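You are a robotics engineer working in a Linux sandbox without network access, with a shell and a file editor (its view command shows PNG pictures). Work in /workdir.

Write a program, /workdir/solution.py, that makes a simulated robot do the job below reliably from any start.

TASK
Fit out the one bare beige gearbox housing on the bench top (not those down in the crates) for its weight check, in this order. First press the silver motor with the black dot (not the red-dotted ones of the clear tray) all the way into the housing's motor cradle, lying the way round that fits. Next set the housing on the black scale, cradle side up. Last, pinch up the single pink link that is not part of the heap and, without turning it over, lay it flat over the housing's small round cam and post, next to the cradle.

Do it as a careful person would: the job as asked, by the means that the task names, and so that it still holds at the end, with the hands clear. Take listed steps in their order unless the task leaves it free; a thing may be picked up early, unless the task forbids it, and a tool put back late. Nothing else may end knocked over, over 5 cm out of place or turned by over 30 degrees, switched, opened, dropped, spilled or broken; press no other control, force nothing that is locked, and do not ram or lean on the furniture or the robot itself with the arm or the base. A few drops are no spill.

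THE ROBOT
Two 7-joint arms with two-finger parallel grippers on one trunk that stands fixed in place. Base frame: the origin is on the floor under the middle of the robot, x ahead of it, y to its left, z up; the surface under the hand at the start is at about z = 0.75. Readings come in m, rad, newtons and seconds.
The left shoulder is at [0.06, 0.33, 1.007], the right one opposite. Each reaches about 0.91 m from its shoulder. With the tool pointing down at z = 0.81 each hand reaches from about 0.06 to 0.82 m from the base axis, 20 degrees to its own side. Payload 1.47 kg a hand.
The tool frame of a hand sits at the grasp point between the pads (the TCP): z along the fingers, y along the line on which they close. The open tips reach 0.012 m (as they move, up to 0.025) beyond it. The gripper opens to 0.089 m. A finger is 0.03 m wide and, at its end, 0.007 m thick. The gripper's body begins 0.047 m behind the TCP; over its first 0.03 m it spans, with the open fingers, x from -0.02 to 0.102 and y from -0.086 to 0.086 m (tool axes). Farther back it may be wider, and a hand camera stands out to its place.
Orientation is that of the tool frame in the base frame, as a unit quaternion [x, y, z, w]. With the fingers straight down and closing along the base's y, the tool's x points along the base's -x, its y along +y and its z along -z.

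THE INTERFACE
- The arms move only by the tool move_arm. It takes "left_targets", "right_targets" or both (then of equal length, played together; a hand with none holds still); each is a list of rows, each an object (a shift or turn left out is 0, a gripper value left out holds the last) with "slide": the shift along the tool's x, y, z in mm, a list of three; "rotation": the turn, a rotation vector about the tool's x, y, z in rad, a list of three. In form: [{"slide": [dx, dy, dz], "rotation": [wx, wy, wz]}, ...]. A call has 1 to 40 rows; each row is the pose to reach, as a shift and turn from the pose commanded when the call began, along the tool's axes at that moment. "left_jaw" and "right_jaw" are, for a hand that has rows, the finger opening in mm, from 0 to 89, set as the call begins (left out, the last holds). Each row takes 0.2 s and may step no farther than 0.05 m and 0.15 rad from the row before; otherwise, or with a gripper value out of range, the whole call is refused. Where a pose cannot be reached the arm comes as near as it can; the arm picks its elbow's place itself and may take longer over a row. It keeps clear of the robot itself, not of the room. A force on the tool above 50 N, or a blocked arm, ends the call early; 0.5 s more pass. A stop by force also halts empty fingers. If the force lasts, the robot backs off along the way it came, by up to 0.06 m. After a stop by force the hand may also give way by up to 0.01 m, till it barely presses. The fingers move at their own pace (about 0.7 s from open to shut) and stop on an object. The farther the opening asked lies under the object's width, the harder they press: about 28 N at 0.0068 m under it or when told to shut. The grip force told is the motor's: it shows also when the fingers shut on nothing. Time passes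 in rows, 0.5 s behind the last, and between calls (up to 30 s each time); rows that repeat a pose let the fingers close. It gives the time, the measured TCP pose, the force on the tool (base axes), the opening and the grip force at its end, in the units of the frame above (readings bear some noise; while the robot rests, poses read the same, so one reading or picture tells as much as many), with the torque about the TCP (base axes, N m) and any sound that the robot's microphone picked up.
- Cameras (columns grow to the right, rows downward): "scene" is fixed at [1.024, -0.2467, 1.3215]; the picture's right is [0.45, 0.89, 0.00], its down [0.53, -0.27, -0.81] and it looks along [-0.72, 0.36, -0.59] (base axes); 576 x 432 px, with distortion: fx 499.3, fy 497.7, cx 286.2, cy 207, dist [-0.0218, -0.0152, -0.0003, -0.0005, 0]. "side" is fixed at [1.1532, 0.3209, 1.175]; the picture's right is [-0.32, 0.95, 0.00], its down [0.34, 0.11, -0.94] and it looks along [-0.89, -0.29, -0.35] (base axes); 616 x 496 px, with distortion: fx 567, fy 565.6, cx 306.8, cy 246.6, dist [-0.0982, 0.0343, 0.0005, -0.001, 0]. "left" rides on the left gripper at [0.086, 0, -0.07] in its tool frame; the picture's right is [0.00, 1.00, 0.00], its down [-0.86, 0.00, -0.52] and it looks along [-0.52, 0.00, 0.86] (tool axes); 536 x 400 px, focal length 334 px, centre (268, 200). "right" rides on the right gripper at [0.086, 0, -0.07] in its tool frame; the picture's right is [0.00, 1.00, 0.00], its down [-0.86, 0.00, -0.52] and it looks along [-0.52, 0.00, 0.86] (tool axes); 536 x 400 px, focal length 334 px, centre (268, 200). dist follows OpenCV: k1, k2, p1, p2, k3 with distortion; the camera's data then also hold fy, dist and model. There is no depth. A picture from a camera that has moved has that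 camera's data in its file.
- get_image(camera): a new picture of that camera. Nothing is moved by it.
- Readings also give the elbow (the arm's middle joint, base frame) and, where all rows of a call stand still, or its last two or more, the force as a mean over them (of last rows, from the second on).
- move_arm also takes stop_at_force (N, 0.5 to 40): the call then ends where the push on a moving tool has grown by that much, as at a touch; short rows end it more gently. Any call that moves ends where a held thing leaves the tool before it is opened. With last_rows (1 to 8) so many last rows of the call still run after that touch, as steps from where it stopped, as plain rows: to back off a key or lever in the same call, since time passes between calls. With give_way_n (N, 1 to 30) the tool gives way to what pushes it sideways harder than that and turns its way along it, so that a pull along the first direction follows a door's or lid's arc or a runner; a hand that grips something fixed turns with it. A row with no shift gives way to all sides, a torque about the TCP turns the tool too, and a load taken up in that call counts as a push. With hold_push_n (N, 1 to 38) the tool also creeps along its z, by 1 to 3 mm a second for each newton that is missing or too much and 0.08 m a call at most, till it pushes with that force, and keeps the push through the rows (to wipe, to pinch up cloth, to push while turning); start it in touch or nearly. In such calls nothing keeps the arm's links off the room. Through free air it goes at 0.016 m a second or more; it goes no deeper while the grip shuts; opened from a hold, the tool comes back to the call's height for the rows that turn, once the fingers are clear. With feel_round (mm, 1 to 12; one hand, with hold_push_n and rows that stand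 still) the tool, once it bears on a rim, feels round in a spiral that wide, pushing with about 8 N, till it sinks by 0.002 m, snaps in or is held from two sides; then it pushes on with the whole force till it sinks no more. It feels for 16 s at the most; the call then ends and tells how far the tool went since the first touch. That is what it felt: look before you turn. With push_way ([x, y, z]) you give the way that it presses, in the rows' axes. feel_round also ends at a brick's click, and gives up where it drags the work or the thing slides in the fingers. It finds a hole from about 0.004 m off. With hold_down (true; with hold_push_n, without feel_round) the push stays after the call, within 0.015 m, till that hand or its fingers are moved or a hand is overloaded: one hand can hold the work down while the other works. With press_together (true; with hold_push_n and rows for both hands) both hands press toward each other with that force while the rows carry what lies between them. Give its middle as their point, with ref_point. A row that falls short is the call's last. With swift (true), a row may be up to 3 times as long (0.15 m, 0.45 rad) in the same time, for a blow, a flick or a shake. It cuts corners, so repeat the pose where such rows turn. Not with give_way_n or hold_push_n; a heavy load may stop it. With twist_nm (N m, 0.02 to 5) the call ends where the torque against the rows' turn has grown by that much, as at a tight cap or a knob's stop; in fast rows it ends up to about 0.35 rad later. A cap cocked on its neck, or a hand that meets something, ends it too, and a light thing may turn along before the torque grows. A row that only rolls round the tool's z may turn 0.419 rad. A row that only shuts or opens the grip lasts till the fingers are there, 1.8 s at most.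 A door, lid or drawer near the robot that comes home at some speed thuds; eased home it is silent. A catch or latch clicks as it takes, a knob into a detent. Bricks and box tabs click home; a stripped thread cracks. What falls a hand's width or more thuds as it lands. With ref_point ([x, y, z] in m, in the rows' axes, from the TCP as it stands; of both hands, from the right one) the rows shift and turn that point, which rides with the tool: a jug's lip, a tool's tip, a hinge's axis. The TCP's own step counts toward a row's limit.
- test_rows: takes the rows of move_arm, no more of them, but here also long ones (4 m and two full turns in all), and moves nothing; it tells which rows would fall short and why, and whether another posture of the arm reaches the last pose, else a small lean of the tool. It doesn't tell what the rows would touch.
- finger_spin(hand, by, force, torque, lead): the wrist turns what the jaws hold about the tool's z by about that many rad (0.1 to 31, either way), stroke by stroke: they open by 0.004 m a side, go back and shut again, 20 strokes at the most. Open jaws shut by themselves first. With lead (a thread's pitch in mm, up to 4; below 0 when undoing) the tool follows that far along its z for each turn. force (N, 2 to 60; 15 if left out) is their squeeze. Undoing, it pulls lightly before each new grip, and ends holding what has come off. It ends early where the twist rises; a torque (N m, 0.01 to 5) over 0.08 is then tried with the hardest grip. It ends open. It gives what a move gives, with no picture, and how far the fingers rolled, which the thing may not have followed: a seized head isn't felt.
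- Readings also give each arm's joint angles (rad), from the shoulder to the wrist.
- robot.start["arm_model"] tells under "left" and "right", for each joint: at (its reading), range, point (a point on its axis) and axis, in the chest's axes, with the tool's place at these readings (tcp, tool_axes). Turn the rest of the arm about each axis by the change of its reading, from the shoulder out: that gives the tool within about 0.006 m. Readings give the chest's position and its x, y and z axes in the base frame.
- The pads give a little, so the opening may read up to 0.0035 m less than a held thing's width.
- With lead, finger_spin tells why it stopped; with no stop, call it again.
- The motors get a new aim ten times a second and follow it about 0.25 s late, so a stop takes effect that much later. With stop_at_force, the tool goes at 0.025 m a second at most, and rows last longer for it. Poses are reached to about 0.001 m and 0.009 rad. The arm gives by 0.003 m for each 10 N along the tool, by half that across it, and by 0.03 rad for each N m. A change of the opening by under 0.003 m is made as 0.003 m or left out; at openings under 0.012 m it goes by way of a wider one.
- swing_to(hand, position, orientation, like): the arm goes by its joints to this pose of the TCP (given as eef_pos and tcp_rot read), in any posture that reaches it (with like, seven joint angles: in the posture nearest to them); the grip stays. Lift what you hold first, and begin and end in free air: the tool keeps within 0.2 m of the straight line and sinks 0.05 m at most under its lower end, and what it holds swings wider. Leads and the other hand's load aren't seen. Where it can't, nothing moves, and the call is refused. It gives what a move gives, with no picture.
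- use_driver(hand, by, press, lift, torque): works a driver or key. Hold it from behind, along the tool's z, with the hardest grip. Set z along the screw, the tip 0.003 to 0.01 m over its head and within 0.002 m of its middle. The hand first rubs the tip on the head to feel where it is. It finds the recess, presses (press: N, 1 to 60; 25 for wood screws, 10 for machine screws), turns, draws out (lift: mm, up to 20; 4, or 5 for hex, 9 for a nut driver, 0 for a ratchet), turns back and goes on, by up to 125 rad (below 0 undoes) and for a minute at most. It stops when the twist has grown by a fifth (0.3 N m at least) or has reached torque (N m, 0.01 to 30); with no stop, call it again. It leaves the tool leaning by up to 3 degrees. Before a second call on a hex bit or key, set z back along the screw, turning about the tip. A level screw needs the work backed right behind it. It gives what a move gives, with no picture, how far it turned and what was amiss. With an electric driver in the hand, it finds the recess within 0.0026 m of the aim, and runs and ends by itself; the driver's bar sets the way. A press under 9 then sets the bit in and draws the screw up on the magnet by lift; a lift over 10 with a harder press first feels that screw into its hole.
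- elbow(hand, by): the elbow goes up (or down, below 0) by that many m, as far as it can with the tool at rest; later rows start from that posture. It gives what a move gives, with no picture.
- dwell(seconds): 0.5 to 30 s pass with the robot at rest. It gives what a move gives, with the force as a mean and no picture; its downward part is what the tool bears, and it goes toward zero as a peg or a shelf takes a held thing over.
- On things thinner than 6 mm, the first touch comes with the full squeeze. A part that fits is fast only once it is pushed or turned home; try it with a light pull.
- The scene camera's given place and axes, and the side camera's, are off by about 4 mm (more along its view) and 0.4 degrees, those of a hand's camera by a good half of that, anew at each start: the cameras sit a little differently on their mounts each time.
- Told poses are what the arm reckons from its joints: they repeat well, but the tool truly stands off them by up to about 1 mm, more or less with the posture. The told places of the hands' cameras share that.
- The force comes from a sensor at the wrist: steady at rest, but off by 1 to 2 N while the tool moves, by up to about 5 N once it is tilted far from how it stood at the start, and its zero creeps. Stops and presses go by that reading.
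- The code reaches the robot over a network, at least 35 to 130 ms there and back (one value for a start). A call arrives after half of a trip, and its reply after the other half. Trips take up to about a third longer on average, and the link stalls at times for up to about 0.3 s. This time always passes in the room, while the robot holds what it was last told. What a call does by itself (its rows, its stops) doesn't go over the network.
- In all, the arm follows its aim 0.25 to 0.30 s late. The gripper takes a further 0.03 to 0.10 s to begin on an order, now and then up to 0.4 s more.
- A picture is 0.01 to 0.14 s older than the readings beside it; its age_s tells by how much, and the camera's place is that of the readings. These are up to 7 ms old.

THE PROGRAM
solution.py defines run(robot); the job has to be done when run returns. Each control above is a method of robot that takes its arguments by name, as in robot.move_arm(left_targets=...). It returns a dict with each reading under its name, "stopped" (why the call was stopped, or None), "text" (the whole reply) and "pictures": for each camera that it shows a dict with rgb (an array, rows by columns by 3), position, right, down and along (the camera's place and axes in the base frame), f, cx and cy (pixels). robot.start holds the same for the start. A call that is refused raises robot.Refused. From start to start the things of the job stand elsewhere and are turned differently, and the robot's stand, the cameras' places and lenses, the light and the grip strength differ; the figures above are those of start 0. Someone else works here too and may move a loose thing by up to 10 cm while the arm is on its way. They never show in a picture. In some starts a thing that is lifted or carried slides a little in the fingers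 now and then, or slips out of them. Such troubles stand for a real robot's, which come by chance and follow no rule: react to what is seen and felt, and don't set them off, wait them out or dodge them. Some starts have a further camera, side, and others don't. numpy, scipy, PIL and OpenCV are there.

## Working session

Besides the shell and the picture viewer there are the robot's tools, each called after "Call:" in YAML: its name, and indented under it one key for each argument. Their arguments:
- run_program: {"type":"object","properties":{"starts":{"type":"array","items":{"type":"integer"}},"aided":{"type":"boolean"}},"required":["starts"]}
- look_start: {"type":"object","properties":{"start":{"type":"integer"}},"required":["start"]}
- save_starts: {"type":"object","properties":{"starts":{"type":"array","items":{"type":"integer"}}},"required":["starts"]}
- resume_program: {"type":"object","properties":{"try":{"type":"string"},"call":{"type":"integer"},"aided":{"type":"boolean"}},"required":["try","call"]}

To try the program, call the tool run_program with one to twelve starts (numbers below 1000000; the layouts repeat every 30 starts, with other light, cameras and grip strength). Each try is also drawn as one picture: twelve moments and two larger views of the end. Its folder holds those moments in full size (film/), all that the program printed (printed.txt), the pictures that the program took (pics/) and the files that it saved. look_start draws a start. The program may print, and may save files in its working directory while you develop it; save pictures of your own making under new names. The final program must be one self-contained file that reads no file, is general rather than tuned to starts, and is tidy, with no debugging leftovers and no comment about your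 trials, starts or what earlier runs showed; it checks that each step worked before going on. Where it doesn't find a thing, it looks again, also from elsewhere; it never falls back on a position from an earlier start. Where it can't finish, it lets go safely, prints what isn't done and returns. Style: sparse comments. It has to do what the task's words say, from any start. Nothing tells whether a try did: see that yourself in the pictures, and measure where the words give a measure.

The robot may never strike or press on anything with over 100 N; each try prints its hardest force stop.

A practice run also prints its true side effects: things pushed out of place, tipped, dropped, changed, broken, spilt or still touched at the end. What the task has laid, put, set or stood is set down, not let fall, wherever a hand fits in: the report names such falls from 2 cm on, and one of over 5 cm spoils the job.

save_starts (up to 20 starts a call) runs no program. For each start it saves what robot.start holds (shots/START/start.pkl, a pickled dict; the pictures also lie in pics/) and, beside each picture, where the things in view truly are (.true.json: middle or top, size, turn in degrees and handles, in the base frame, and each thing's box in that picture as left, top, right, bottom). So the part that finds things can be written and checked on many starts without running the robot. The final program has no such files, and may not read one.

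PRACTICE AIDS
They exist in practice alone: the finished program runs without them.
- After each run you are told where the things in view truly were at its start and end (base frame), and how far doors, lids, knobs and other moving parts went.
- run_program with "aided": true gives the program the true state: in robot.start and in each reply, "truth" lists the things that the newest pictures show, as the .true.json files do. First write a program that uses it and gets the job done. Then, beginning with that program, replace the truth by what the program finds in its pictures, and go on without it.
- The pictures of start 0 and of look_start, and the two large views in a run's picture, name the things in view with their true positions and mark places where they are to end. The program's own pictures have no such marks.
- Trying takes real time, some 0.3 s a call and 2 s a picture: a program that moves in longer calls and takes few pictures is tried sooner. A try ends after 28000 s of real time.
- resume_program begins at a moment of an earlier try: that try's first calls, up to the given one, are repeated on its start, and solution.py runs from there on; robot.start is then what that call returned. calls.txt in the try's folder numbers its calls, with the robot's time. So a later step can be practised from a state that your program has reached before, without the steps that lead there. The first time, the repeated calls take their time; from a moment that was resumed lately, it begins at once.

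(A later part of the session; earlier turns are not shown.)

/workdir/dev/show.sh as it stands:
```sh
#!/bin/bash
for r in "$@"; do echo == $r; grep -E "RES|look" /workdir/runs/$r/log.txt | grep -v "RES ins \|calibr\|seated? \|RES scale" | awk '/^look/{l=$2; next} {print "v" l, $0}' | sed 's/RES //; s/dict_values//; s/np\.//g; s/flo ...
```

Call:
run_program:
  starts: [15,16,17,18]
  aided: true

```text
start 15: the program ran to its end; ended at 362 s after 367 calls; force stops 0; side effects: none; picture: runs/031_start15/film.png
truly, at the start (base frame, m): bare housing middle [0.402, 0.115, 0.761], turned 63.0 degrees; parts scale pan top [0.627, -0.12, 0.768], turned 90.0 degrees; crank link middle [0.385, -0.104, 0.752], turned -23.0 degrees; cam and post top [0.395, 0.135, 0.765], turned 63.0 degrees; reject dish middle [0.59, 0.085, 0.762], turned 90.0 degrees; marker pen middle [0.66, 0.08, 0.759], turned 102.0 degrees; black-dotted motor middle [0.493, 0.03, 0.757], turned 90.0 degrees; toy motor middle [0.775, 0.131, 0.772], turned 92.0 degrees; motor cover middle [0.732, 0.5, 0.756], turned 165.0 degrees; parts scale middle [0.645, -0.12, 0.759], turned 90.0 degrees; toy motor middle [0.775, 0.106, 0.772], turned 91.0 degrees; toy motor middle [0.817, 0.157, 0.772], turned 90.0 degrees; toy motor middle [0.818, 0.132, 0.772], turned 92.0 degrees; toy motor middle [0.776, 0.081, 0.772], turned 92.0 degrees; toy motor middle [0.859, 0.183, 0.772], turned 90.0 degrees; toy motor middle [0.818, 0.107, 0.772], turned 91.0 degrees
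truly, at the end (base frame, m): bare housing middle [0.628, -0.119, 0.779], turned 180.0 degrees; parts scale pan top [0.627, -0.12, 0.768], turned 90.0 degrees; crank link middle [0.614, -0.136, 0.785], turned -179.0 degrees; cam and post top [0.613, -0.135, 0.783], turned 180.0 degrees; black-dotted motor middle [0.643, -0.155, 0.777], turned 180.0 degrees; parts scale middle [0.645, -0.12, 0.759], turned 90.0 degrees; parts scale tare button middle [0.731, -0.065, 0.769], slid to -0.0 (shut 0.0, open 0.002); rubber stamp middle [0.7, -0.27, 0.789], turned -180.0 degrees; piece counter middle [0.8, -0.035, 0.759], turned 90.0 degrees; contact arm middle [0.856, -0.15, 0.826], turned to 100.0 degrees (shut -4.0, open 100.0); count key middle [0.818, -0.044, 0.768], slid to -0.0 (shut 0.0, open 0.002); marker pen middle [0.66, 0.08, 0.759], turned 102.0 degrees; zero key middle [0.818, -0.02, 0.768], slid to -0.0 (shut 0.0, open 0.002); reject dish middle [0.59, 0.085, 0.762], turned 90.0 degrees; toy motor middle [0.777, 0.056, 0.772], turned 91.0 degrees; toy motor middle [0.776, 0.081, 0.772], turned 92.0 degrees
truly, parts that move: parts scale tare button slides from 0 (shut) to 2 (open) mm: -0 at the start, -0 to -0 on the way, -0 at the end; contact arm turns from -4 (shut) to 100 (open) degrees: 100 at the start, 100 to 100 on the way, 100 at the end; count key slides from 0 (shut) to 2 (open) mm: -0 at the start, -0 to -0 on the way, -0 at the end; zero key slides from 0 (shut) to 2 (open) mm: -0 at the start, -0 to -0 on the way, -0 at the end
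Trying again: the motor left the fingers
Trying again: the link left the fingers

start 16: the program ran to its end; ended at 235 s after 107 calls; force stops 0; side effects: suspect motor tipped; picture: runs/031_start16/film.png
truly, at the start (base frame, m): bare housing middle [0.318, 0.12, 0.761], turned 56.0 degrees; parts scale pan top [0.577, -0.17, 0.768], turned 90.0 degrees; crank link middle [0.395, -0.132, 0.752], turned -164.0 degrees; cam and post top [0.313, 0.141, 0.765], turned 56.0 degrees; parts scale middle [0.595, -0.17, 0.759], turned 90.0 degrees; rubber stamp middle [0.65, -0.32, 0.789], turned -180.0 degrees; reject dish middle [0.54, 0.035, 0.762], turned 90.0 degrees; ink pad middle [0.575, -0.425, 0.758], turned 90.0 degrees; black-dotted motor middle [0.443, -0.02, 0.757], turned 90.0 degrees; marker pen middle [0.61, 0.03, 0.759], turned 102.0 degrees; parts scale tare button middle [0.681, -0.115, 0.769], slid to -0.0 (shut 0.0, open 0.002); contact arm middle [0.806, -0.2, 0.826], turned to 100.0 degrees (shut -4.0, open 100.0); toy motor middle [0.725, 0.082, 0.772], turned 92.0 degrees; toy motor middle [0.725, 0.056, 0.772], turned 91.0 degrees; toy motor middle [0.726, 0.032, 0.772], turned 93.0 degrees; toy motor middle [0.727, 0.007, 0.772], turned 92.0 degrees
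truly, at the end (base frame, m): bare housing middle [0.318, 0.119, 0.761], turned 56.0 degrees; parts scale pan top [0.577, -0.17, 0.768], turned 90.0 degrees; crank link middle [0.395, -0.132, 0.752], turned -164.0 degrees; cam and post top [0.313, 0.14, 0.765], turned 56.0 degrees; parts scale middle [0.595, -0.17, 0.759], turned 90.0 degrees; rubber stamp middle [0.65, -0.32, 0.789], turned -180.0 degrees; parts scale tare button middle [0.681, -0.115, 0.769], slid to -0.0 (shut 0.0, open 0.002); ink pad middle [0.575, -0.425, 0.758], turned 90.0 degrees; contact arm middle [0.806, -0.2, 0.826], turned to 100.0 degrees (shut -4.0, open 100.0); reject dish middle [0.54, 0.035, 0.762], turned 90.0 degrees; piece counter middle [0.75, -0.085, 0.759], turned 90.0 degrees; marker pen middle [0.61, 0.03, 0.759], turned 102.0 degrees; count key middle [0.768, -0.094, 0.768], slid to -0.0 (shut 0.0, open 0.002); zero key middle [0.768, -0.07, 0.768], slid to -0.0 (shut 0.0, open 0.002); toy motor middle [0.727, 0.007, 0.772], turned 92.0 degrees; washer-head screw middle [0.582, 0.52, 0.756], turned -8.0 degrees
truly, parts that move: parts scale tare button slides from 0 (shut) to 2 (open) mm: -0 at the start, -0 to -0 on the way, -0 at the end; contact arm turns from -4 (shut) to 100 (open) degrees: 100 at the start, 100 to 100 on the way, 100 at the end; count key slides from 0 (shut) to 2 (open) mm: -0 at the start, -0 to -0 on the way, -0 at the end; zero key slides from 0 (shut) to 2 (open) mm: -0 at the start, -0 to -0 on the way, -0 at the end
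Trying again: the motor left the fingers
Giving up: the motor is nowhere to be seen
Not done: press the motor into its cradle
Not done: set the housing on the scale
Not done: lay the link over the cam and post

start 17: the program ran to its end; ended at 1208 s after 762 calls; force stops 0; side effects: none; picture: runs/031_start17/film.png
truly, at the start (base frame, m): bare housing middle [0.303, 0.168, 0.761], turned -141.0 degrees; parts scale pan top [0.577, -0.12, 0.768], turned 90.0 degrees; crank link middle [0.361, -0.042, 0.752], turned -57.0 degrees; cam and post top [0.301, 0.146, 0.765], turned -141.0 degrees; parts scale middle [0.595, -0.12, 0.759], turned 90.0 degrees; black-dotted motor middle [0.443, 0.03, 0.757], turned 90.0 degrees; reject dish middle [0.54, 0.085, 0.762], turned 90.0 degrees; marker pen middle [0.61, 0.08, 0.759], turned 102.0 degrees; parts scale tare button middle [0.681, -0.065, 0.769], slid to -0.0 (shut 0.0, open 0.002); rubber stamp middle [0.65, -0.27, 0.789], turned -180.0 degrees; toy motor middle [0.725, 0.132, 0.772], turned 92.0 degrees; toy motor middle [0.725, 0.106, 0.772], turned 91.0 degrees; toy motor middle [0.726, 0.082, 0.772], turned 93.0 degrees; toy motor middle [0.767, 0.158, 0.772], turned 91.0 degrees; toy motor middle [0.727, 0.057, 0.772], turned 92.0 degrees; toy motor middle [0.768, 0.133, 0.772], turned 92.0 degrees
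truly, at the end (base frame, m): bare housing middle [0.574, -0.121, 0.779], turned -180.0 degrees; parts scale pan top [0.577, -0.12, 0.768], turned 90.0 degrees; crank link middle [0.56, -0.138, 0.785], turned -179.0 degrees; cam and post top [0.559, -0.137, 0.783], turned -180.0 degrees; black-dotted motor middle [0.59, -0.157, 0.777], turned -180.0 degrees; parts scale middle [0.595, -0.12, 0.759], turned 90.0 degrees; parts scale tare button middle [0.681, -0.065, 0.769], slid to -0.0 (shut 0.0, open 0.002); rubber stamp middle [0.65, -0.27, 0.789], turned -180.0 degrees; piece counter middle [0.75, -0.035, 0.759], turned 90.0 degrees; contact arm middle [0.806, -0.15, 0.826], turned to 100.0 degrees (shut -4.0, open 100.0); count key middle [0.768, -0.044, 0.768], slid to -0.0 (shut 0.0, open 0.002); marker pen middle [0.61, 0.08, 0.759], turned 102.0 degrees; reject dish middle [0.54, 0.085, 0.762], turned 90.0 degrees; zero key middle [0.768, -0.02, 0.768], slid to -0.0 (shut 0.0, open 0.002); toy motor middle [0.727, 0.057, 0.772], turned 92.0 degrees; toy motor middle [0.726, 0.082, 0.772], turned 93.0 degrees
truly, parts that move: parts scale tare button slides from 0 (shut) to 2 (open) mm: -0 at the start, -0 to -0 on the way, -0 at the end; contact arm turns from -4 (shut) to 100 (open) degrees: 100 at the start, 100 to 100 on the way, 100 at the end; count key slides from 0 (shut) to 2 (open) mm: -0 at the start, -0 to -0 on the way, -0 at the end; zero key slides from 0 (shut) to 2 (open) mm: -0 at the start, -0 to -0 on the way, -0 at the end
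Trying again: the motor left the fingers
Trying again: the motor lies askew
Trying again: the fingers met something beside the motor
Trying again: the fingers met something beside the motor
Trying again: the motor wasn't gripped well
Trying again: the fingers met something beside the motor
Trying again: the motor wasn't gripped well
Trying again: the fingers met something beside the motor
Trying again: the fingers met something beside the motor
Trying again: the motor wasn't gripped well
Trying again: the fingers met something beside the housing
Trying again: the link left the fingers

start 18: the program ran to its end; ended at 494 s after 410 calls; force stops 0; side effects: none; picture: runs/031_start18/film.png
truly, at the start (base frame, m): bare housing middle [0.369, 0.133, 0.761], turned 39.0 degrees; parts scale pan top [0.627, -0.12, 0.768], turned 90.0 degrees; crank link middle [0.445, -0.087, 0.752], turned -11.0 degrees; cam and post top [0.371, 0.154, 0.765], turned 39.0 degrees; reject dish middle [0.59, 0.085, 0.762], turned 90.0 degrees; black-dotted motor middle [0.493, 0.03, 0.757], turned 90.0 degrees; parts scale middle [0.645, -0.12, 0.759], turned 90.0 degrees; marker pen middle [0.66, 0.08, 0.759], turned 102.0 degrees; rubber stamp middle [0.7, -0.27, 0.789], turned -180.0 degrees; parts scale tare button middle [0.731, -0.065, 0.769], slid to -0.0 (shut 0.0, open 0.002); ink pad middle [0.625, -0.375, 0.758], turned 90.0 degrees; toy motor middle [0.775, 0.132, 0.772], turned 92.0 degrees; toy motor middle [0.775, 0.107, 0.772], turned 91.0 degrees; toy motor middle [0.776, 0.082, 0.772], turned 93.0 degrees; motor cover middle [0.732, 0.501, 0.756], turned 165.0 degrees; toy motor middle [0.817, 0.158, 0.772], turned 91.0 degrees
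truly, at the end (base frame, m): bare housing middle [0.628, -0.118, 0.779], turned -180.0 degrees; parts scale pan top [0.627, -0.12, 0.768], turned 90.0 degrees; crank link middle [0.614, -0.134, 0.785], turned -179.0 degrees; cam and post top [0.613, -0.133, 0.783], turned -180.0 degrees; black-dotted motor middle [0.643, -0.154, 0.777], turned -180.0 degrees; parts scale middle [0.645, -0.12, 0.759], turned 90.0 degrees; parts scale tare button middle [0.731, -0.065, 0.769], slid to -0.0 (shut 0.0, open 0.002); rubber stamp middle [0.7, -0.27, 0.789], turned -180.0 degrees; piece counter middle [0.8, -0.035, 0.759], turned 90.0 degrees; contact arm middle [0.856, -0.15, 0.826], turned to 100.0 degrees (shut -4.0, open 100.0); count key middle [0.818, -0.044, 0.768], slid to -0.0 (shut 0.0, open 0.002); marker pen middle [0.66, 0.08, 0.759], turned 102.0 degrees; reject dish middle [0.59, 0.085, 0.762], turned 90.0 degrees; zero key middle [0.818, -0.02, 0.768], slid to -0.0 (shut 0.0, open 0.002); toy motor middle [0.777, 0.057, 0.772], turned 92.0 degrees; toy motor middle [0.776, 0.082, 0.772], turned 93.0 degrees
truly, parts that move: parts scale tare button slides from 0 (shut) to 2 (open) mm: -0 at the start, -0 to -0 on the way, -0 at the end; contact arm turns from -4 (shut) to 100 (open) degrees: 100 at the start, 100 to 100 on the way, 100 at the end; count key slides from 0 (shut) to 2 (open) mm: -0 at the start, -0 to -0 on the way, -0 at the end; zero key slides from 0 (shut) to 2 (open) mm: -0 at the start, -0 to -0 on the way, -0 at the end
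Trying again: the motor left the fingers
Trying again: the housing shifted in the fingers
Trying again: the link left the fingers
Trying again: the link left the fingers
```

```bash
cd /workdir/dev; ./show.sh 031_start15 031_start16 031_start17 031_start18 | grep -v "inspect\|picked\|found Housing" | cut -c1-120
```

```text
== 031_start15
v8 found Motor [493.02 28.81 750. 0. 0. 88.54] 0.00
v12 FAULT ('motor', 22) [-18.2 -11.69 22.56 -0.2 0.23 2.12]
v13 TROUBLE the motor left the fingers
v14 found Motor [350.3 30.22 750. 0. 0. 62.57] 0.00
v40 found Link [ 385.15 -105.99 750. 0. 0. -22.93] 0.00
v45 FAULT ('link', 20) [20.31 -5.68 10.24 0.01 0.13 9.67]
v46 TROUBLE the link left the fingers
v47 found Link [ 586.58 -134.48 768. -0. -0. -132.64] 0.00
v47 slide link [ 586.58 -134.48 768. -0. -0. -132.64] [-35.85 11.03 0. ] 4
v48 found Link [ 560.13 -123.68 768. -0. -0. -133.16] 0.00
== 031_start16
v8 found Motor [443. -18.06 750. 0. 0. 90.56] 0.00
v12 FAULT ('motor', 17) [ -3.58 -16.2 22.2 0.05 0.11 2.49]
v13 TROUBLE the motor left the fingers
v14 tumbled [ 0.23 281.36 121.91 0.87]
v14 found TumbledMotor [281.33 121.09 750. 0. 0. 47.9 ] 0.00
v14 take off motor [-20.89 30.43 0.55 -0.09 0.06 -7.7 ] [763.44 769.49 769.49] 36.40
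v14 pinched 27.10 0.40 0.99
v15 tumbled [ 0. 277.09 11.59 3.67]
v16 tumbled [ 0. 373.52 177.99 4.97]
v17 tumbled [ 0. 460.92 246.25 0.26]
v18 tumbled [ 0.01 329.95 214.33 5.5 ]
v19 tumbled [ 0.01 340.64 -29.01 1.05]
v20 tumbled [ 0. 336.21 373.92 0.7 ]
v21 tumbled [ 0. 448.09 135.36 0.09]
v22 tumbled [ 0.01 371.52 175.35 0.09]
v23 tumbled [ 0. 258.06 312.94 0.09]
v24 tumbled [ 0.08 224.17 -43.27 2.18]
v25 tumbled [ 0. 385.8 187.97 3.05]
v26 tumbled [ 0.05 373.88 -28.12 0.96]
v27 tumbled [ 0. 480.37 176.96 0.09]
v28 tumbled [ 0. 271.17 400.79 0.26]
v29 tumbled [ 0.01 496.81 331.65 0.09]
v30 tumbled [ 0.01 619.86 -271.69 3.23]
v31 tumbled [ 0. 365.17 469.49 0.17]
v32 tumbled [ 0.07 656.4 -39.56 4.45]
v33 tumbled [ 0. 242.02 -146.23 0.09]
v34 tumbled [ 0. 478.17 -109.57 0.52]
v35 tumbled [ 0.04 633.47 -263.87 4.1 ]
== 031_start17
v8 found Motor [441.83 31.44 750. 0. 0. 90.73] 0.00
v12 FAULT ('motor', 6) [-3.46 5.17 23.22 0.21 0.09 -4.29]
v13 TROUBLE the motor left the fingers
v14 found Motor [ 349.62 79.04 759.34 -0. 0. -134.13] 0.00
v15 take off motor [-16.64 36.16 9.94 0.07 -0.01 7.47] [767.95 769.5 769.5 ] 36.40
v15 pinched 28.80 3.50 0.58
v16 found Motor [ 343.37 85.49 752.78 0. -0. -134.12] 0.00
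v16 take off motor [-15.74 27.23 3.36 0.07 -0.01 7.48] [763.45 769.5 769.5 ] 20
v16 pinched 10.90 0.00 3.71
v17 found Motor [ 362.93 94.83 750. -0. -0. -133.2 ] 0.00
v17 slide motor [ 362.93 94.83 750. -0. -0. -133.2 ] [26.09 24.92 0. ] 4
v18 found Motor [ 386.04 115.12 750. -0. -0. -133.16] 0.00
v21 TROUBLE the motor lies askew
v22 found Motor [ 384.98 115.41 763.9 -0. 0. -133.37] 0.00
v23 take off motor [-16.57 33.54 14.65 0.1 0.02 3.67] [766.4 769.36 769.36] 36.40
v23 pinched 28.50 2.40 0.72
v24 found Motor [ 380.67 119.7 759.68 -0. 0. -132.69] 0.00
v24 take off motor [-16.34 27.47 10.42 0.1 0.02 4.35] [763.31 769.36 769.36] 20
v24 pinched 13.10 15.70 3.04
v25 found Motor [ 384.05 119.07 760.06 0. 0. -133.11] 0.00
v26 take off motor [-17.56 34.36 10.59 0.05 0.01 3.47] [763.81 769.56 769.56] 20
v26 pinched 10.90 0.10 3.85
v27 found Motor [ 400.22 130.89 750. -0. -0. -131.44] 0.00
v27 slide motor [ 400.22 130.89 750. -0. -0. -131.44] [24.41 24.84 0. ] 4
v28 found Motor [ 420.57 149.37 750. -0. -0. -129.72] 0.00
v31 slide motor [ 418.97 148.17 754.68 -0.02 -0.01 -134. ] [31.23 54.38 -0. ] 4
v31 TROUBLE the fingers met something beside the motor
v32 found Motor [ 448.62 190.5 750. -0. -0. -127.34] 0.00
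v36 slide motor [ 447.23 189.29 755. -0.03 -0.02 -131.88] [46.5 42.52 -0. ] 4
v36 TROUBLE the fingers met something beside the motor
v37 found Motor [ 493.31 228.33 750. -0. -0. -126.36] 0.00
v41 TROUBLE the motor wasn't gripped well
v42 found Motor [ 490.18 229.85 759.26 -0. 0. -128.18] 0.00
v43 take off motor [-16.53 33.67 9.75 0.07 -0.02 2.53] [763.85 769.6 769.6 ] 36.40
v43 pinched 28.50 26.90 2.08
v44 found Motor [ 512.3 273.75 750. -0. -0. -128.13] 0.00
v47 slide motor [ 510.49 271.62 754.08 -0.02 -0.01 -133.56] [47.47 44.7 -0. ] 4
v47 TROUBLE the fingers met something beside the motor
v48 found Motor [ 559.84 315.93 750. -0. -0. -126.7 ] 0.00
v53 TROUBLE the motor wasn't gripped well
v54 found Motor [ 557.38 316.29 759.46 -0. 0. -127.76] 0.00
v55 take off motor [-16.86 33.78 10.08 0.04 -0. 3.05] [763.71 769.46 769.46] 36.40
v55 pinched 28.20 11.10 2.61
v56 found Motor [ 588.03 352.89 750. -0. -0. -127.85] 0.00
v60 slide motor [ 586.34 350.25 753.34 -0.02 -0.01 -134.26] [37.25 51.67 -0. ] 4
v60 TROUBLE the fingers met something beside the motor
v61 found Motor [ 624.38 402.18 750. -0. -0. -127.05] 0.00
v69 slide motor [ 629.77 396.39 753.44 -0.02 -0.01 -132.82] [48.41 43.7 -0. ] 4
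v69 TROUBLE the fingers met something beside the motor
v70 found Motor [ 680.72 439.67 750. -0. -0. -124.74] 0.00
v74 TROUBLE the motor wasn't gripped well
v75 found Motor [ 675.66 442. 760.93 -0. -0. -126.67] 0.00
v76 take off motor [-16.27 33.35 11.26 0.04 -0.01 4.07] [768.19 769.74 769.74] 36.40
v76 pinched 28.20 1.30 -0.56
v77 found Motor [ 669.19 444.76 765.88 -0.01 0. -125.82] 0.01
v77 take off motor [-14.14 26.64 16.22 0.04 -0.01 4.92] [768.38 769.74 769.74] 20
v77 pinched 10.90 0.10 3.67
v78 found Motor [ 669.19 443.08 766.19 -0.01 0. -125.99] 0.00
v78 take off motor [-12.86 27.73 16.52 0.04 -0.01 4.74] [768.69 769.74 769.74] 20
v78 pinched 10.20 0.10 4.27
v79 found Motor [ 674.19 446.76 760.75 -0. -0. -124.45] 0.00
v79 take off motor [-18.92 29.13 11.08 0.04 -0.01 6.29] [763.69 769.74 769.74] 36.40
v79 pinched 36.80 24.10 0.24
v80 found Motor [ 696.52 376.07 750. -0. -0. -125.35] 0.00
v80 slide motor [ 696.52 376.07 750. -0. -0. -125.35] [ 3.22 -2.69 0. ] 4
v81 found Motor [ 699.31 374.25 750. -0. -0. -125.41] 0.00
v81 slide motor [ 699.31 374.25 750. -0. -0. -125.41] [ 7.33 -5.22 0. ] 4
v82 found Motor [ 706.98 369.22 750. -0. -0. -125.39] 0.00
v115 slide housing [ 641.97 451.02 749.55 -0. 0.09 -130.39] [-19.47 -16.93 0. ] 4
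v115 TROUBLE the fingers met something beside the housing
v128 found Link [359.31 -40.82 750. 0. 0. -56.26] 0.00
v131 FAULT ('link', 95) [ 92.52 -22.72 -10.21 -0.47 0.08 49.86]
v132 TROUBLE the link left the fingers
v133 found OverturnedLink [ 479.37 -115.6 750. -0. -0. -92.7 ] 0.00
v133 slide link [ 479.37 -115.6 750. -0. -0. -92.7 ] [-36.87 17.69 0. ] 18
v134 found OverturnedLink [ 473.68 -111.31 750. -0. -0. -93.43] 0.00
v134 slide link [ 473.68 -111.31 750. -0. -0. -93.43] [-34.69 17.3 0. ] 12
v135 found OverturnedLink [443.03 -95.31 750. -0. -0. -98.87] 0.00
v138 found Link [ 461.46 -110.66 750. 0. 0. -88. ] 0.00
== 031_start18
v9 found Motor [492.55 30.82 750. 0. 0. 90.44] 0.00
v12 FAULT ('motor', 25) [ 2.73 -24.84 22.4 -0.22 0.22 5.21]
v13 TROUBLE the motor left the fingers
v14 found Motor [355.15 129.43 761.08 -0. -0. 55.87] 0.00
v14 take off motor [-13.63 5.56 12.2 -0.03 -0.01 16.7 ] [768.78 768.78 767.38] 20
v14 pinched 18.80 18.00 1.13
v15 found Motor [319.88 93.89 750. 0. 0. 55.49] 0.00
v59 TROUBLE the housing shifted in the fingers
v68 found Link [444.19 -85.76 750. 0. 0. -10.64] 0.00
v71 TROUBLE the link left the fingers
v72 found Link [ 498.62 -101.8 750. 0. 0. -87.37] 0.00
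v75 FAULT ('link', 85) [ 83.16 -18.81 -12.01 0.17 -0. 62.39]
v76 TROUBLE the link left the fingers
v77 found OverturnedLink [ 528.61 -113.39 750. 0. 0. -63.99] 0.00
v77 slide link [ 528.61 -113.39 750. 0. 0. -63.99] [-33.29 9.6 0. ] 16
v78 found OverturnedLink [ 513.55 -107.52 750. 0. 0. -63.29] 0.00
v78 slide link [ 513.55 -107.52 750. 0. 0. -63.29] [-18.92 22.78 0. ] 4
v79 found OverturnedLink [498.7 -87.66 750. 0. 0. -69.41] 0.00
v82 found Link [ 523.1 -108.02 750. 0. 0. -87.34] 0.00
v82 slide link [ 523.1 -108.02 750. 0. 0. -87.34] [-36.53 -2.58 0. ] 8
v83 found Link [ 498.51 -108.42 750. -0. -0. -91.16] 0.00
```

```bash
cd /workdir/dev; ls; wc -l q*.py; cat build.py; cat q1_vision.py
```

```text
a.png
b.png
ba.pkl
ba.py
base.py
build.py
c_fing.py
c_house.py
c_link.py
c_motor.py
cal.py
dbg.py
e1.py
e2.py
e3.py
e4.py
e5.py
e6.py
e7.py
e8.py
e_common.py
ed.py
f.py
geo.py
house_x.pkl
ins.py
l1.py
l2.py
l3.py
lib.py
link_x.pkl
log.txt
motor_x.pkl
old2
p1_vision.py
p2_models.py
p3_hand.py
p4_find.py
q1_vision.py
q2_models.py
q3_find.py
q4_hand.py
q5_job.py
qdbg.py
r1.py
r2.py
r3.py
r4.py
r5.py
r6.py
s1.py
s2.py
s3.py
sc0.png
sc1.png
sc2.png
show.sh
summ.py
t1.py
t2.py
t3.py
t4.py
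t5.py
t6.py
t7.py
t8.py
t9.py
v1.py
v2.py
x1.py
x2.py
x3.py
x4.py
x5.py
  328 q1_vision.py
   81 q2_models.py
  234 q3_find.py
  240 q4_hand.py
  474 q5_job.py
   12 qdbg.py
 1369 total
import sys,re
final='final' in sys.argv
extra=[a for a in sys.argv[1:] if a.endswith('.py')]
parts=['q1_vision.py']+([] if final else ['qdbg.py'])+['q2_models.py','q3_find.py','q4_hand.py','q5_job.py']+extra
s=''.join(open('/workdir/dev/'+p).read() for p in parts)
if final: s=''.join(l for l in s.splitlines(True) if not l.strip().startswith('log(') and '#DBG' not in l)
compile(s,'solution.py','exec'); open('/workdir/solution.py','w').write(s); print(len(s.splitlines()),'lines')
"""Fit the motor into the gearbox housing, set the housing on the scale and lay the link on it.

Lengths are in mm and poses are 4x4 matrices. Parts are located by fitting edge models of them to
the hand cameras' pictures; each camera is calibrated against its own fingers.
"""
import cv2
import numpy as np
from scipy.ndimage import maximum_filter1d
from scipy.spatial.transform import Rotation

UP = np.array([0.0, 0.0, 1.0])
LUMA, WARM, PINK, DARK = range(4)
TABLE, PAN = 750.0, 768.0
PRESS, WEIGH, LAY = STEPS = ("press the motor into its cradle", "set the housing on the scale",
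                             "lay the link over the cam and post")


def frame(p=(0, 0, 0), rotvec=(0, 0, 0)):
    t = np.eye(4)
    t[:3, :3] = Rotation.from_rotvec(rotvec).as_matrix()
    t[:3, 3] = p
    return t


def flat(x, y, z, yaw):
    return frame((x, y, z), (0, 0, yaw))


def inv(t):
    out = np.eye(4)
    out[:3, :3] = t[:3, :3].T
    out[:3, 3] = -t[:3, :3].T @ t[:3, 3]
    return out


def apply(t, points):
    return np.asarray(points, float) @ t[:3, :3].T + t[:3, 3]


def rotvec_of(t):
    return Rotation.from_matrix(t[:3, :3]).as_rotvec()


def yaw_of(t):
    return np.arctan2(t[1, 0], t[0, 0])


def tilt_of(t):
    return np.arccos(np.clip(abs(t[2, 2]), 0, 1))


def leans(pose):
    return tilt_of(pose) > 0.08


def wrap(angle):
    return (angle + np.pi) % (2 * np.pi) - np.pi


def unit(v):
    v = np.asarray(v, float)
    return v / (np.linalg.norm(v, axis=-1, keepdims=True) + 1e-12)


def raised(pose, z):
    return frame((0, 0, z)) @ pose


def levelled(pose, z=None):
    return flat(*pose[:2, 3], pose[2, 3] if z is None else z, yaw_of(pose))


def spacing(a, b):
    return np.linalg.norm(a[:2, 3] - b[:2, 3])


DOWN = frame(rotvec=(np.pi, 0, 0))
MOUNT = frame((85.7, 0, -70.5), (0, -0.5436, 0)) @ flat(0, 0, 0, np.pi / 2)


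def pointing_down(x, y, z, heading):
    """Tool pose with the fingers down and the camera on the side that heading points to."""
    return flat(x, y, z, heading) @ DOWN


def overhead(x, y, height):
    """Tool pose at which the hand's camera looks straight down from that height over the table."""
    return flat(x, y, TABLE + height, -np.pi / 2) @ DOWN @ inv(MOUNT)


def tip_reach(opening):
    """How far the finger tips stand beyond the TCP; they swing on 55 mm links."""
    return np.sqrt(55.0 ** 2 - (opening / 2 - 9.3) ** 2) - 29.6


# ---------------------------------------------------------------- edge models

def edges(points, tangents, normals, channel, signed=True):
    """Rows of point, tangent, the way in which the channel rises, channel, sign known, foot height."""
    rows = np.zeros((len(points), 12))
    rows[:, :3], rows[:, 3:6], rows[:, 6:9] = points, unit(tangents), unit(normals)
    rows[:, 9], rows[:, 10], rows[:, 11] = channel, signed, np.nan
    return rows


def line(a, b, normal, channel=LUMA, signed=True, pitch=1.0):
    a, b = np.array(a, float), np.array(b, float)
    count = max(2, int(np.linalg.norm(b - a) / pitch) + 1)
    return edges(np.linspace(a, b, count), b - a, normal, channel, signed)


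def x_edge(x, y0, y1, z, side, **options):
    return line((x, y0, z), (x, y1, z), (side, 0, 0), **options)


def y_edge(y, x0, x1, z, side, **options):
    return line((x0, y, z), (x1, y, z), (0, side, 0), **options)


def arc(x, y, z, r, side, start=0, end=360, channel=LUMA, signed=True, pitch=0.6):
    count = max(4, int(np.radians(end - start) * r / pitch))
    a = np.radians(start + (np.arange(count) + 0.5) * (end - start) / count)
    out = np.stack([np.cos(a), np.sin(a), 0 * a], -1)
    return edges((x, y, z) + r * out, np.cross(UP, out), side * out, channel, signed)


def outline(rows, channel, foot=0.0):
    """Make top edges of upright walls into a silhouette, seen at the foot where they face the camera."""
    rows = np.vstack(rows)
    rows[:, 9], rows[:, 11] = channel, foot
    return rows


class Model:
    """Edges of a part and its height map, which tells the edges that are hidden."""

    def __init__(self, rows, height=None):
        self.rows = np.vstack(rows)
        self.height = height

    def mirrored(self):
        return Model([self.rows * (1, -1, 1, 1, -1, 1, 1, -1, 1, 1, 1, 1)], lambda x, y: self.height(x, -y))

    def seen_from(self, eye):
        rows = self.rows.copy()
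        sil = ~np.isnan(rows[:, 11])
        facing = sil & (np.sum((eye - rows[:, :3]) * rows[:, 6:9], 1) < 0)
        rows[facing, 2] = rows[facing, 11]
        if self.height is None:
            return rows
        start = rows[:, :3] - 0.5 * sil[:, None] * rows[:, 6:9]
        ray = eye - start
        ray /= np.maximum(ray[:, 2:], 1e-3)
        rise = np.arange(-19.0, 19.0, 0.4)
        path = start[:, None] + rise[None, :, None] * ray[:, None]
        inside = (self.height(path[..., 0], path[..., 1]) > path[..., 2] + 0.15) & (path[..., 2] > 0)
        return rows[~(inside & (sil[:, None] | (rise > 0.7))).any(1)]


def height_map(shapes, half=70.0, cell=0.2):
    """shapes are (mask function, height) pairs; later ones overwrite earlier ones."""
    x, y = np.meshgrid(*[np.arange(-half, half, cell)] * 2)
    grid = np.zeros(x.shape, np.float32)
    for mask, z in shapes:
        grid[mask(x, y)] = z

    def height(px, py):
        col, row = (np.clip(np.round((v + half) / cell), 0, len(grid) - 1).astype(int) for v in (px, py))
        return grid[row, col]
    return height


def box(x0, x1, y0, y1, r=0.0):
    return lambda x, y: np.hypot(x - np.clip(x, x0 + r, x1 - r), y - np.clip(y, y0 + r, y1 - r)) <= r


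def disc(cx, cy, r):
    return lambda x, y: np.hypot(x - cx, y - cy) <= r


# ---------------------------------------------------------------- pictures

class View:
    """A hand camera's picture, with the poses of the camera and the tool when it was taken."""

    def __init__(self, picture, opening, correction=np.eye(4)):
        told = np.eye(4)
        axes = np.array([picture[k] for k in ("right", "down", "along")], float).T
        told[:3, :3] = Rotation.from_matrix(axes).as_matrix()
        told[:3, 3] = 1000 * np.asarray(picture["position"])
        self.tool = told @ inv(MOUNT)
        self.camera = told @ correction
        self.opening = opening
        self.f = picture["f"]
        self.centre = np.array([picture["cx"], picture["cy"]]) - 0.5
        rgb = cv2.GaussianBlur(np.asarray(picture["rgb"], np.float32), (0, 0), 0.5)
        self.size = np.array(rgb.shape[1::-1])
        self.rgb = rgb * self.white_balance(rgb)
        r, g, b = np.moveaxis(self.rgb, -1, 0)
        luma = (r + g + b) / 3
        self.channels = [np.ascontiguousarray(c, np.float32) for c in (luma, r - b, r + b - 2 * g, -luma)]
        self.fingers = self.finger_mask()

    @staticmethod
    def white_balance(rgb):
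        pixels = rgb[::4, ::4].reshape(-1, 3)
        top = pixels.max(1)
        pale = pixels[(top - pixels.min(1) < 0.28 * top) & (top > 70) & (top < 250)]
        if len(pale) < 300:
            return np.ones(3, np.float32)
        tint = np.median(pale / pale.mean(1, keepdims=True), 0)
        return (1 / tint).astype(np.float32)

    def project(self, points):
        q = apply(inv(self.camera), points)
        return self.f * q[..., :2] / np.maximum(q[..., 2:], 1.0) + self.centre

    def ground(self, pixels, z):
        """Where the rays through pixels meet the level z."""
        pixels = np.asarray(pixels, float)
        rays = np.concatenate([(pixels - self.centre) / self.f, np.ones_like(pixels[..., :1])], -1)
        rays = rays @ self.camera[:3, :3].T
        return self.camera[:3, 3] + rays * (z - self.camera[2, 3]) / np.minimum(rays[..., 2:], -1e-3)

    def hull_mask(self, solids, grow=2):
        mask = np.zeros(self.size[::-1], np.uint8)
        for corners in solids:
            pixels = np.clip(self.project(corners), -3000, 3000).astype(np.float32)
            cv2.fillConvexPoly(mask, np.round(cv2.convexHull(pixels)).astype(np.int32), 1)
        return cv2.dilate(mask, np.ones((2 * grow + 1,) * 2, np.uint8)) > 0

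    def finger_mask(self):
        y, z = self.opening / 2, tip_reach(self.opening)
        blocks = [(15, y + 2, y + 7, z, z - 40), (14, y, y + 2, z - 1, z - 40), (9, y + 2, y + 15, z - 10, z - 45)]
        solids = [corners_of(-x, x, s * y0, s * y1, z1, z0) for x, y0, y1, z0, z1 in blocks for s in (-1, 1)]
        for s in (-1, 1):
            knuckle = corners_of(-20, 20, s * (y + 1), s * (y + 21), z - 45, z - 31)
            solids.append(np.vstack([knuckle, corners_of(-20, 20, s * 12, s * 50, -50, -48)]))
        solids.append(corners_of(-30, 30, -60, 60, -60, -42))
        return self.hull_mask([apply(self.tool, s) for s in solids], grow=1)

    def covered(self, mask, pixels):
        inside = np.all((pixels > 2) & (pixels < self.size - 3), -1)
        cols, rows = np.moveaxis(np.clip(np.round(pixels), 0, self.size - 1).astype(int), -1, 0)
        return ~inside | mask[rows, cols]

    def sample(self, image, pixels):
        pixels = pixels.astype(np.float32)
        return cv2.remap(image, pixels[..., 0], pixels[..., 1], cv2.INTER_CUBIC, borderMode=cv2.BORDER_REPLICATE)


def corners_of(x0, x1, y0, y1, z0, z1):
    return np.array([(x, y, z) for x in (x0, x1) for y in (y0, y1) for z in (z0, z1)], float)


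def project_edges(view, rows, pose):
    """Pixels of model edge points, with the picture directions along and across the edges."""
    points = apply(pose, rows[:, :3])
    pixels = view.project(points)
    along = unit(view.project(points + 0.2 * rows[:, 3:6] @ pose[:3, :3].T) - pixels)
    side = view.project(points + 0.2 * rows[:, 6:9] @ pose[:3, :3].T) - pixels
    across = along[:, ::-1] * (1, -1)
    return pixels, along, across * np.sign(np.sum(across * side, 1) + 1e-12)[:, None]


def match_edges(view, rows, pose, reach, mask):
    """For each model edge point, the nearest strong picture edge across it, within reach pixels."""
    pixels, along, across = project_edges(view, rows, pose)
    keep = ~view.covered(mask, pixels)
    rows, pixels, along, across = rows[keep], pixels[keep], along[keep], across[keep]
    if not len(rows):
        return rows, pixels, across, np.zeros(0)
    steps = np.arange(-reach - 1, reach + 1.01, 0.25)
    probe = pixels[:, None] + steps[None, :, None] * across[:, None]
    profile = np.zeros(probe.shape[:2], np.float32)
    for channel in np.unique(rows[:, 9]).astype(int):
        own = rows[:, 9] == channel
        profile[own] = sum(view.sample(view.channels[channel], probe[own] + k * along[own, None])
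                           for k in (-0.6, 0.6)) / 2
    level = view.sample(view.channels[LUMA], probe).mean(1, keepdims=True) + 25
    slope = (profile[:, 4:] - profile[:, :-4]) / level
    slope = np.where(rows[:, 10:11] > 0, slope, np.abs(slope))
    left, mid, right = slope[:, :-2], slope[:, 1:-1], slope[:, 2:]
    steps = steps[3:-3]
    peak = (mid >= left) & (mid > right) & ~view.covered(mask, probe[:, 3:-3])
    merit = np.where(peak, mid, 0).clip(0) * np.exp(-0.5 * (steps / (0.8 * reach)) ** 2)
    pick = (np.arange(len(rows)), merit.argmax(1))
    bend = np.minimum(left[pick] - 2 * mid[pick] + right[pick], -1e-9)
    offset = steps[pick[1]] + 0.25 * np.clip(0.5 * (left[pick] - right[pick]) / bend, -1, 1)
    weight = np.where(merit[pick] > 0, np.clip((mid[pick] - 0.03) / 0.1, 0, 1), 0)
    return rows, pixels + offset[:, None] * across, across, weight


def fit_pose(sights, start, slack, reaches=(5, 3, 2, 1.5, 1.5), prior=None):
    """Fit a pose to (view, model, mask) sights. slack bounds its shift and turn from prior, in its own axes.

    Returns the pose and the share of the visible model edges that the pictures bear out.
    """
    pose = start.copy()
    prior = start if prior is None else prior
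    stiffness = np.diag(1 / np.square(slack))
    share = 0.0
    for reach in reaches:
        matches = []
        for view, model, mask in sights:
            rows = model.seen_from(apply(inv(pose), view.camera[:3, 3]))
            matches.append((view, *match_edges(view, rows, pose, reach, mask)))
        if sum(len(m[1]) for m in matches) < 12:
            return pose, 0.0
        for scale in np.geomspace(reach, max(0.3, reach / 5), 5):
            away = inv(prior) @ pose
            lhs, rhs = stiffness.copy(), stiffness @ np.r_[away[:3, 3], rotvec_of(away)]
            agreed = []
            for view, rows, found, across, weight in matches:
                to_camera = inv(view.camera) @ pose
                q = apply(to_camera, rows[:, :3])
                error = np.sum((view.f * q[:, :2] / q[:, 2:] + view.centre - found) * across, 1)
                pull = np.c_[across, -np.sum(across * q[:, :2], 1) / q[:, 2]] * view.f / q[:, 2:]
                pull = pull @ to_camera[:3, :3]
                jacobian = np.c_[pull, np.cross(rows[:, :3], pull)]
                w = weight / (1 + (error / scale) ** 2) ** 2 / 0.6 ** 2
                lhs += jacobian.T @ (w[:, None] * jacobian)
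                rhs += jacobian.T @ (w * error)
                agreed.append(np.minimum(1, 2 * weight) * (np.abs(error) < 0.7))
            step = -np.linalg.solve(lhs, rhs)
            pose = pose @ frame(step[:3], step[3:])
            share = np.concatenate(agreed).mean()
    return pose, share
```

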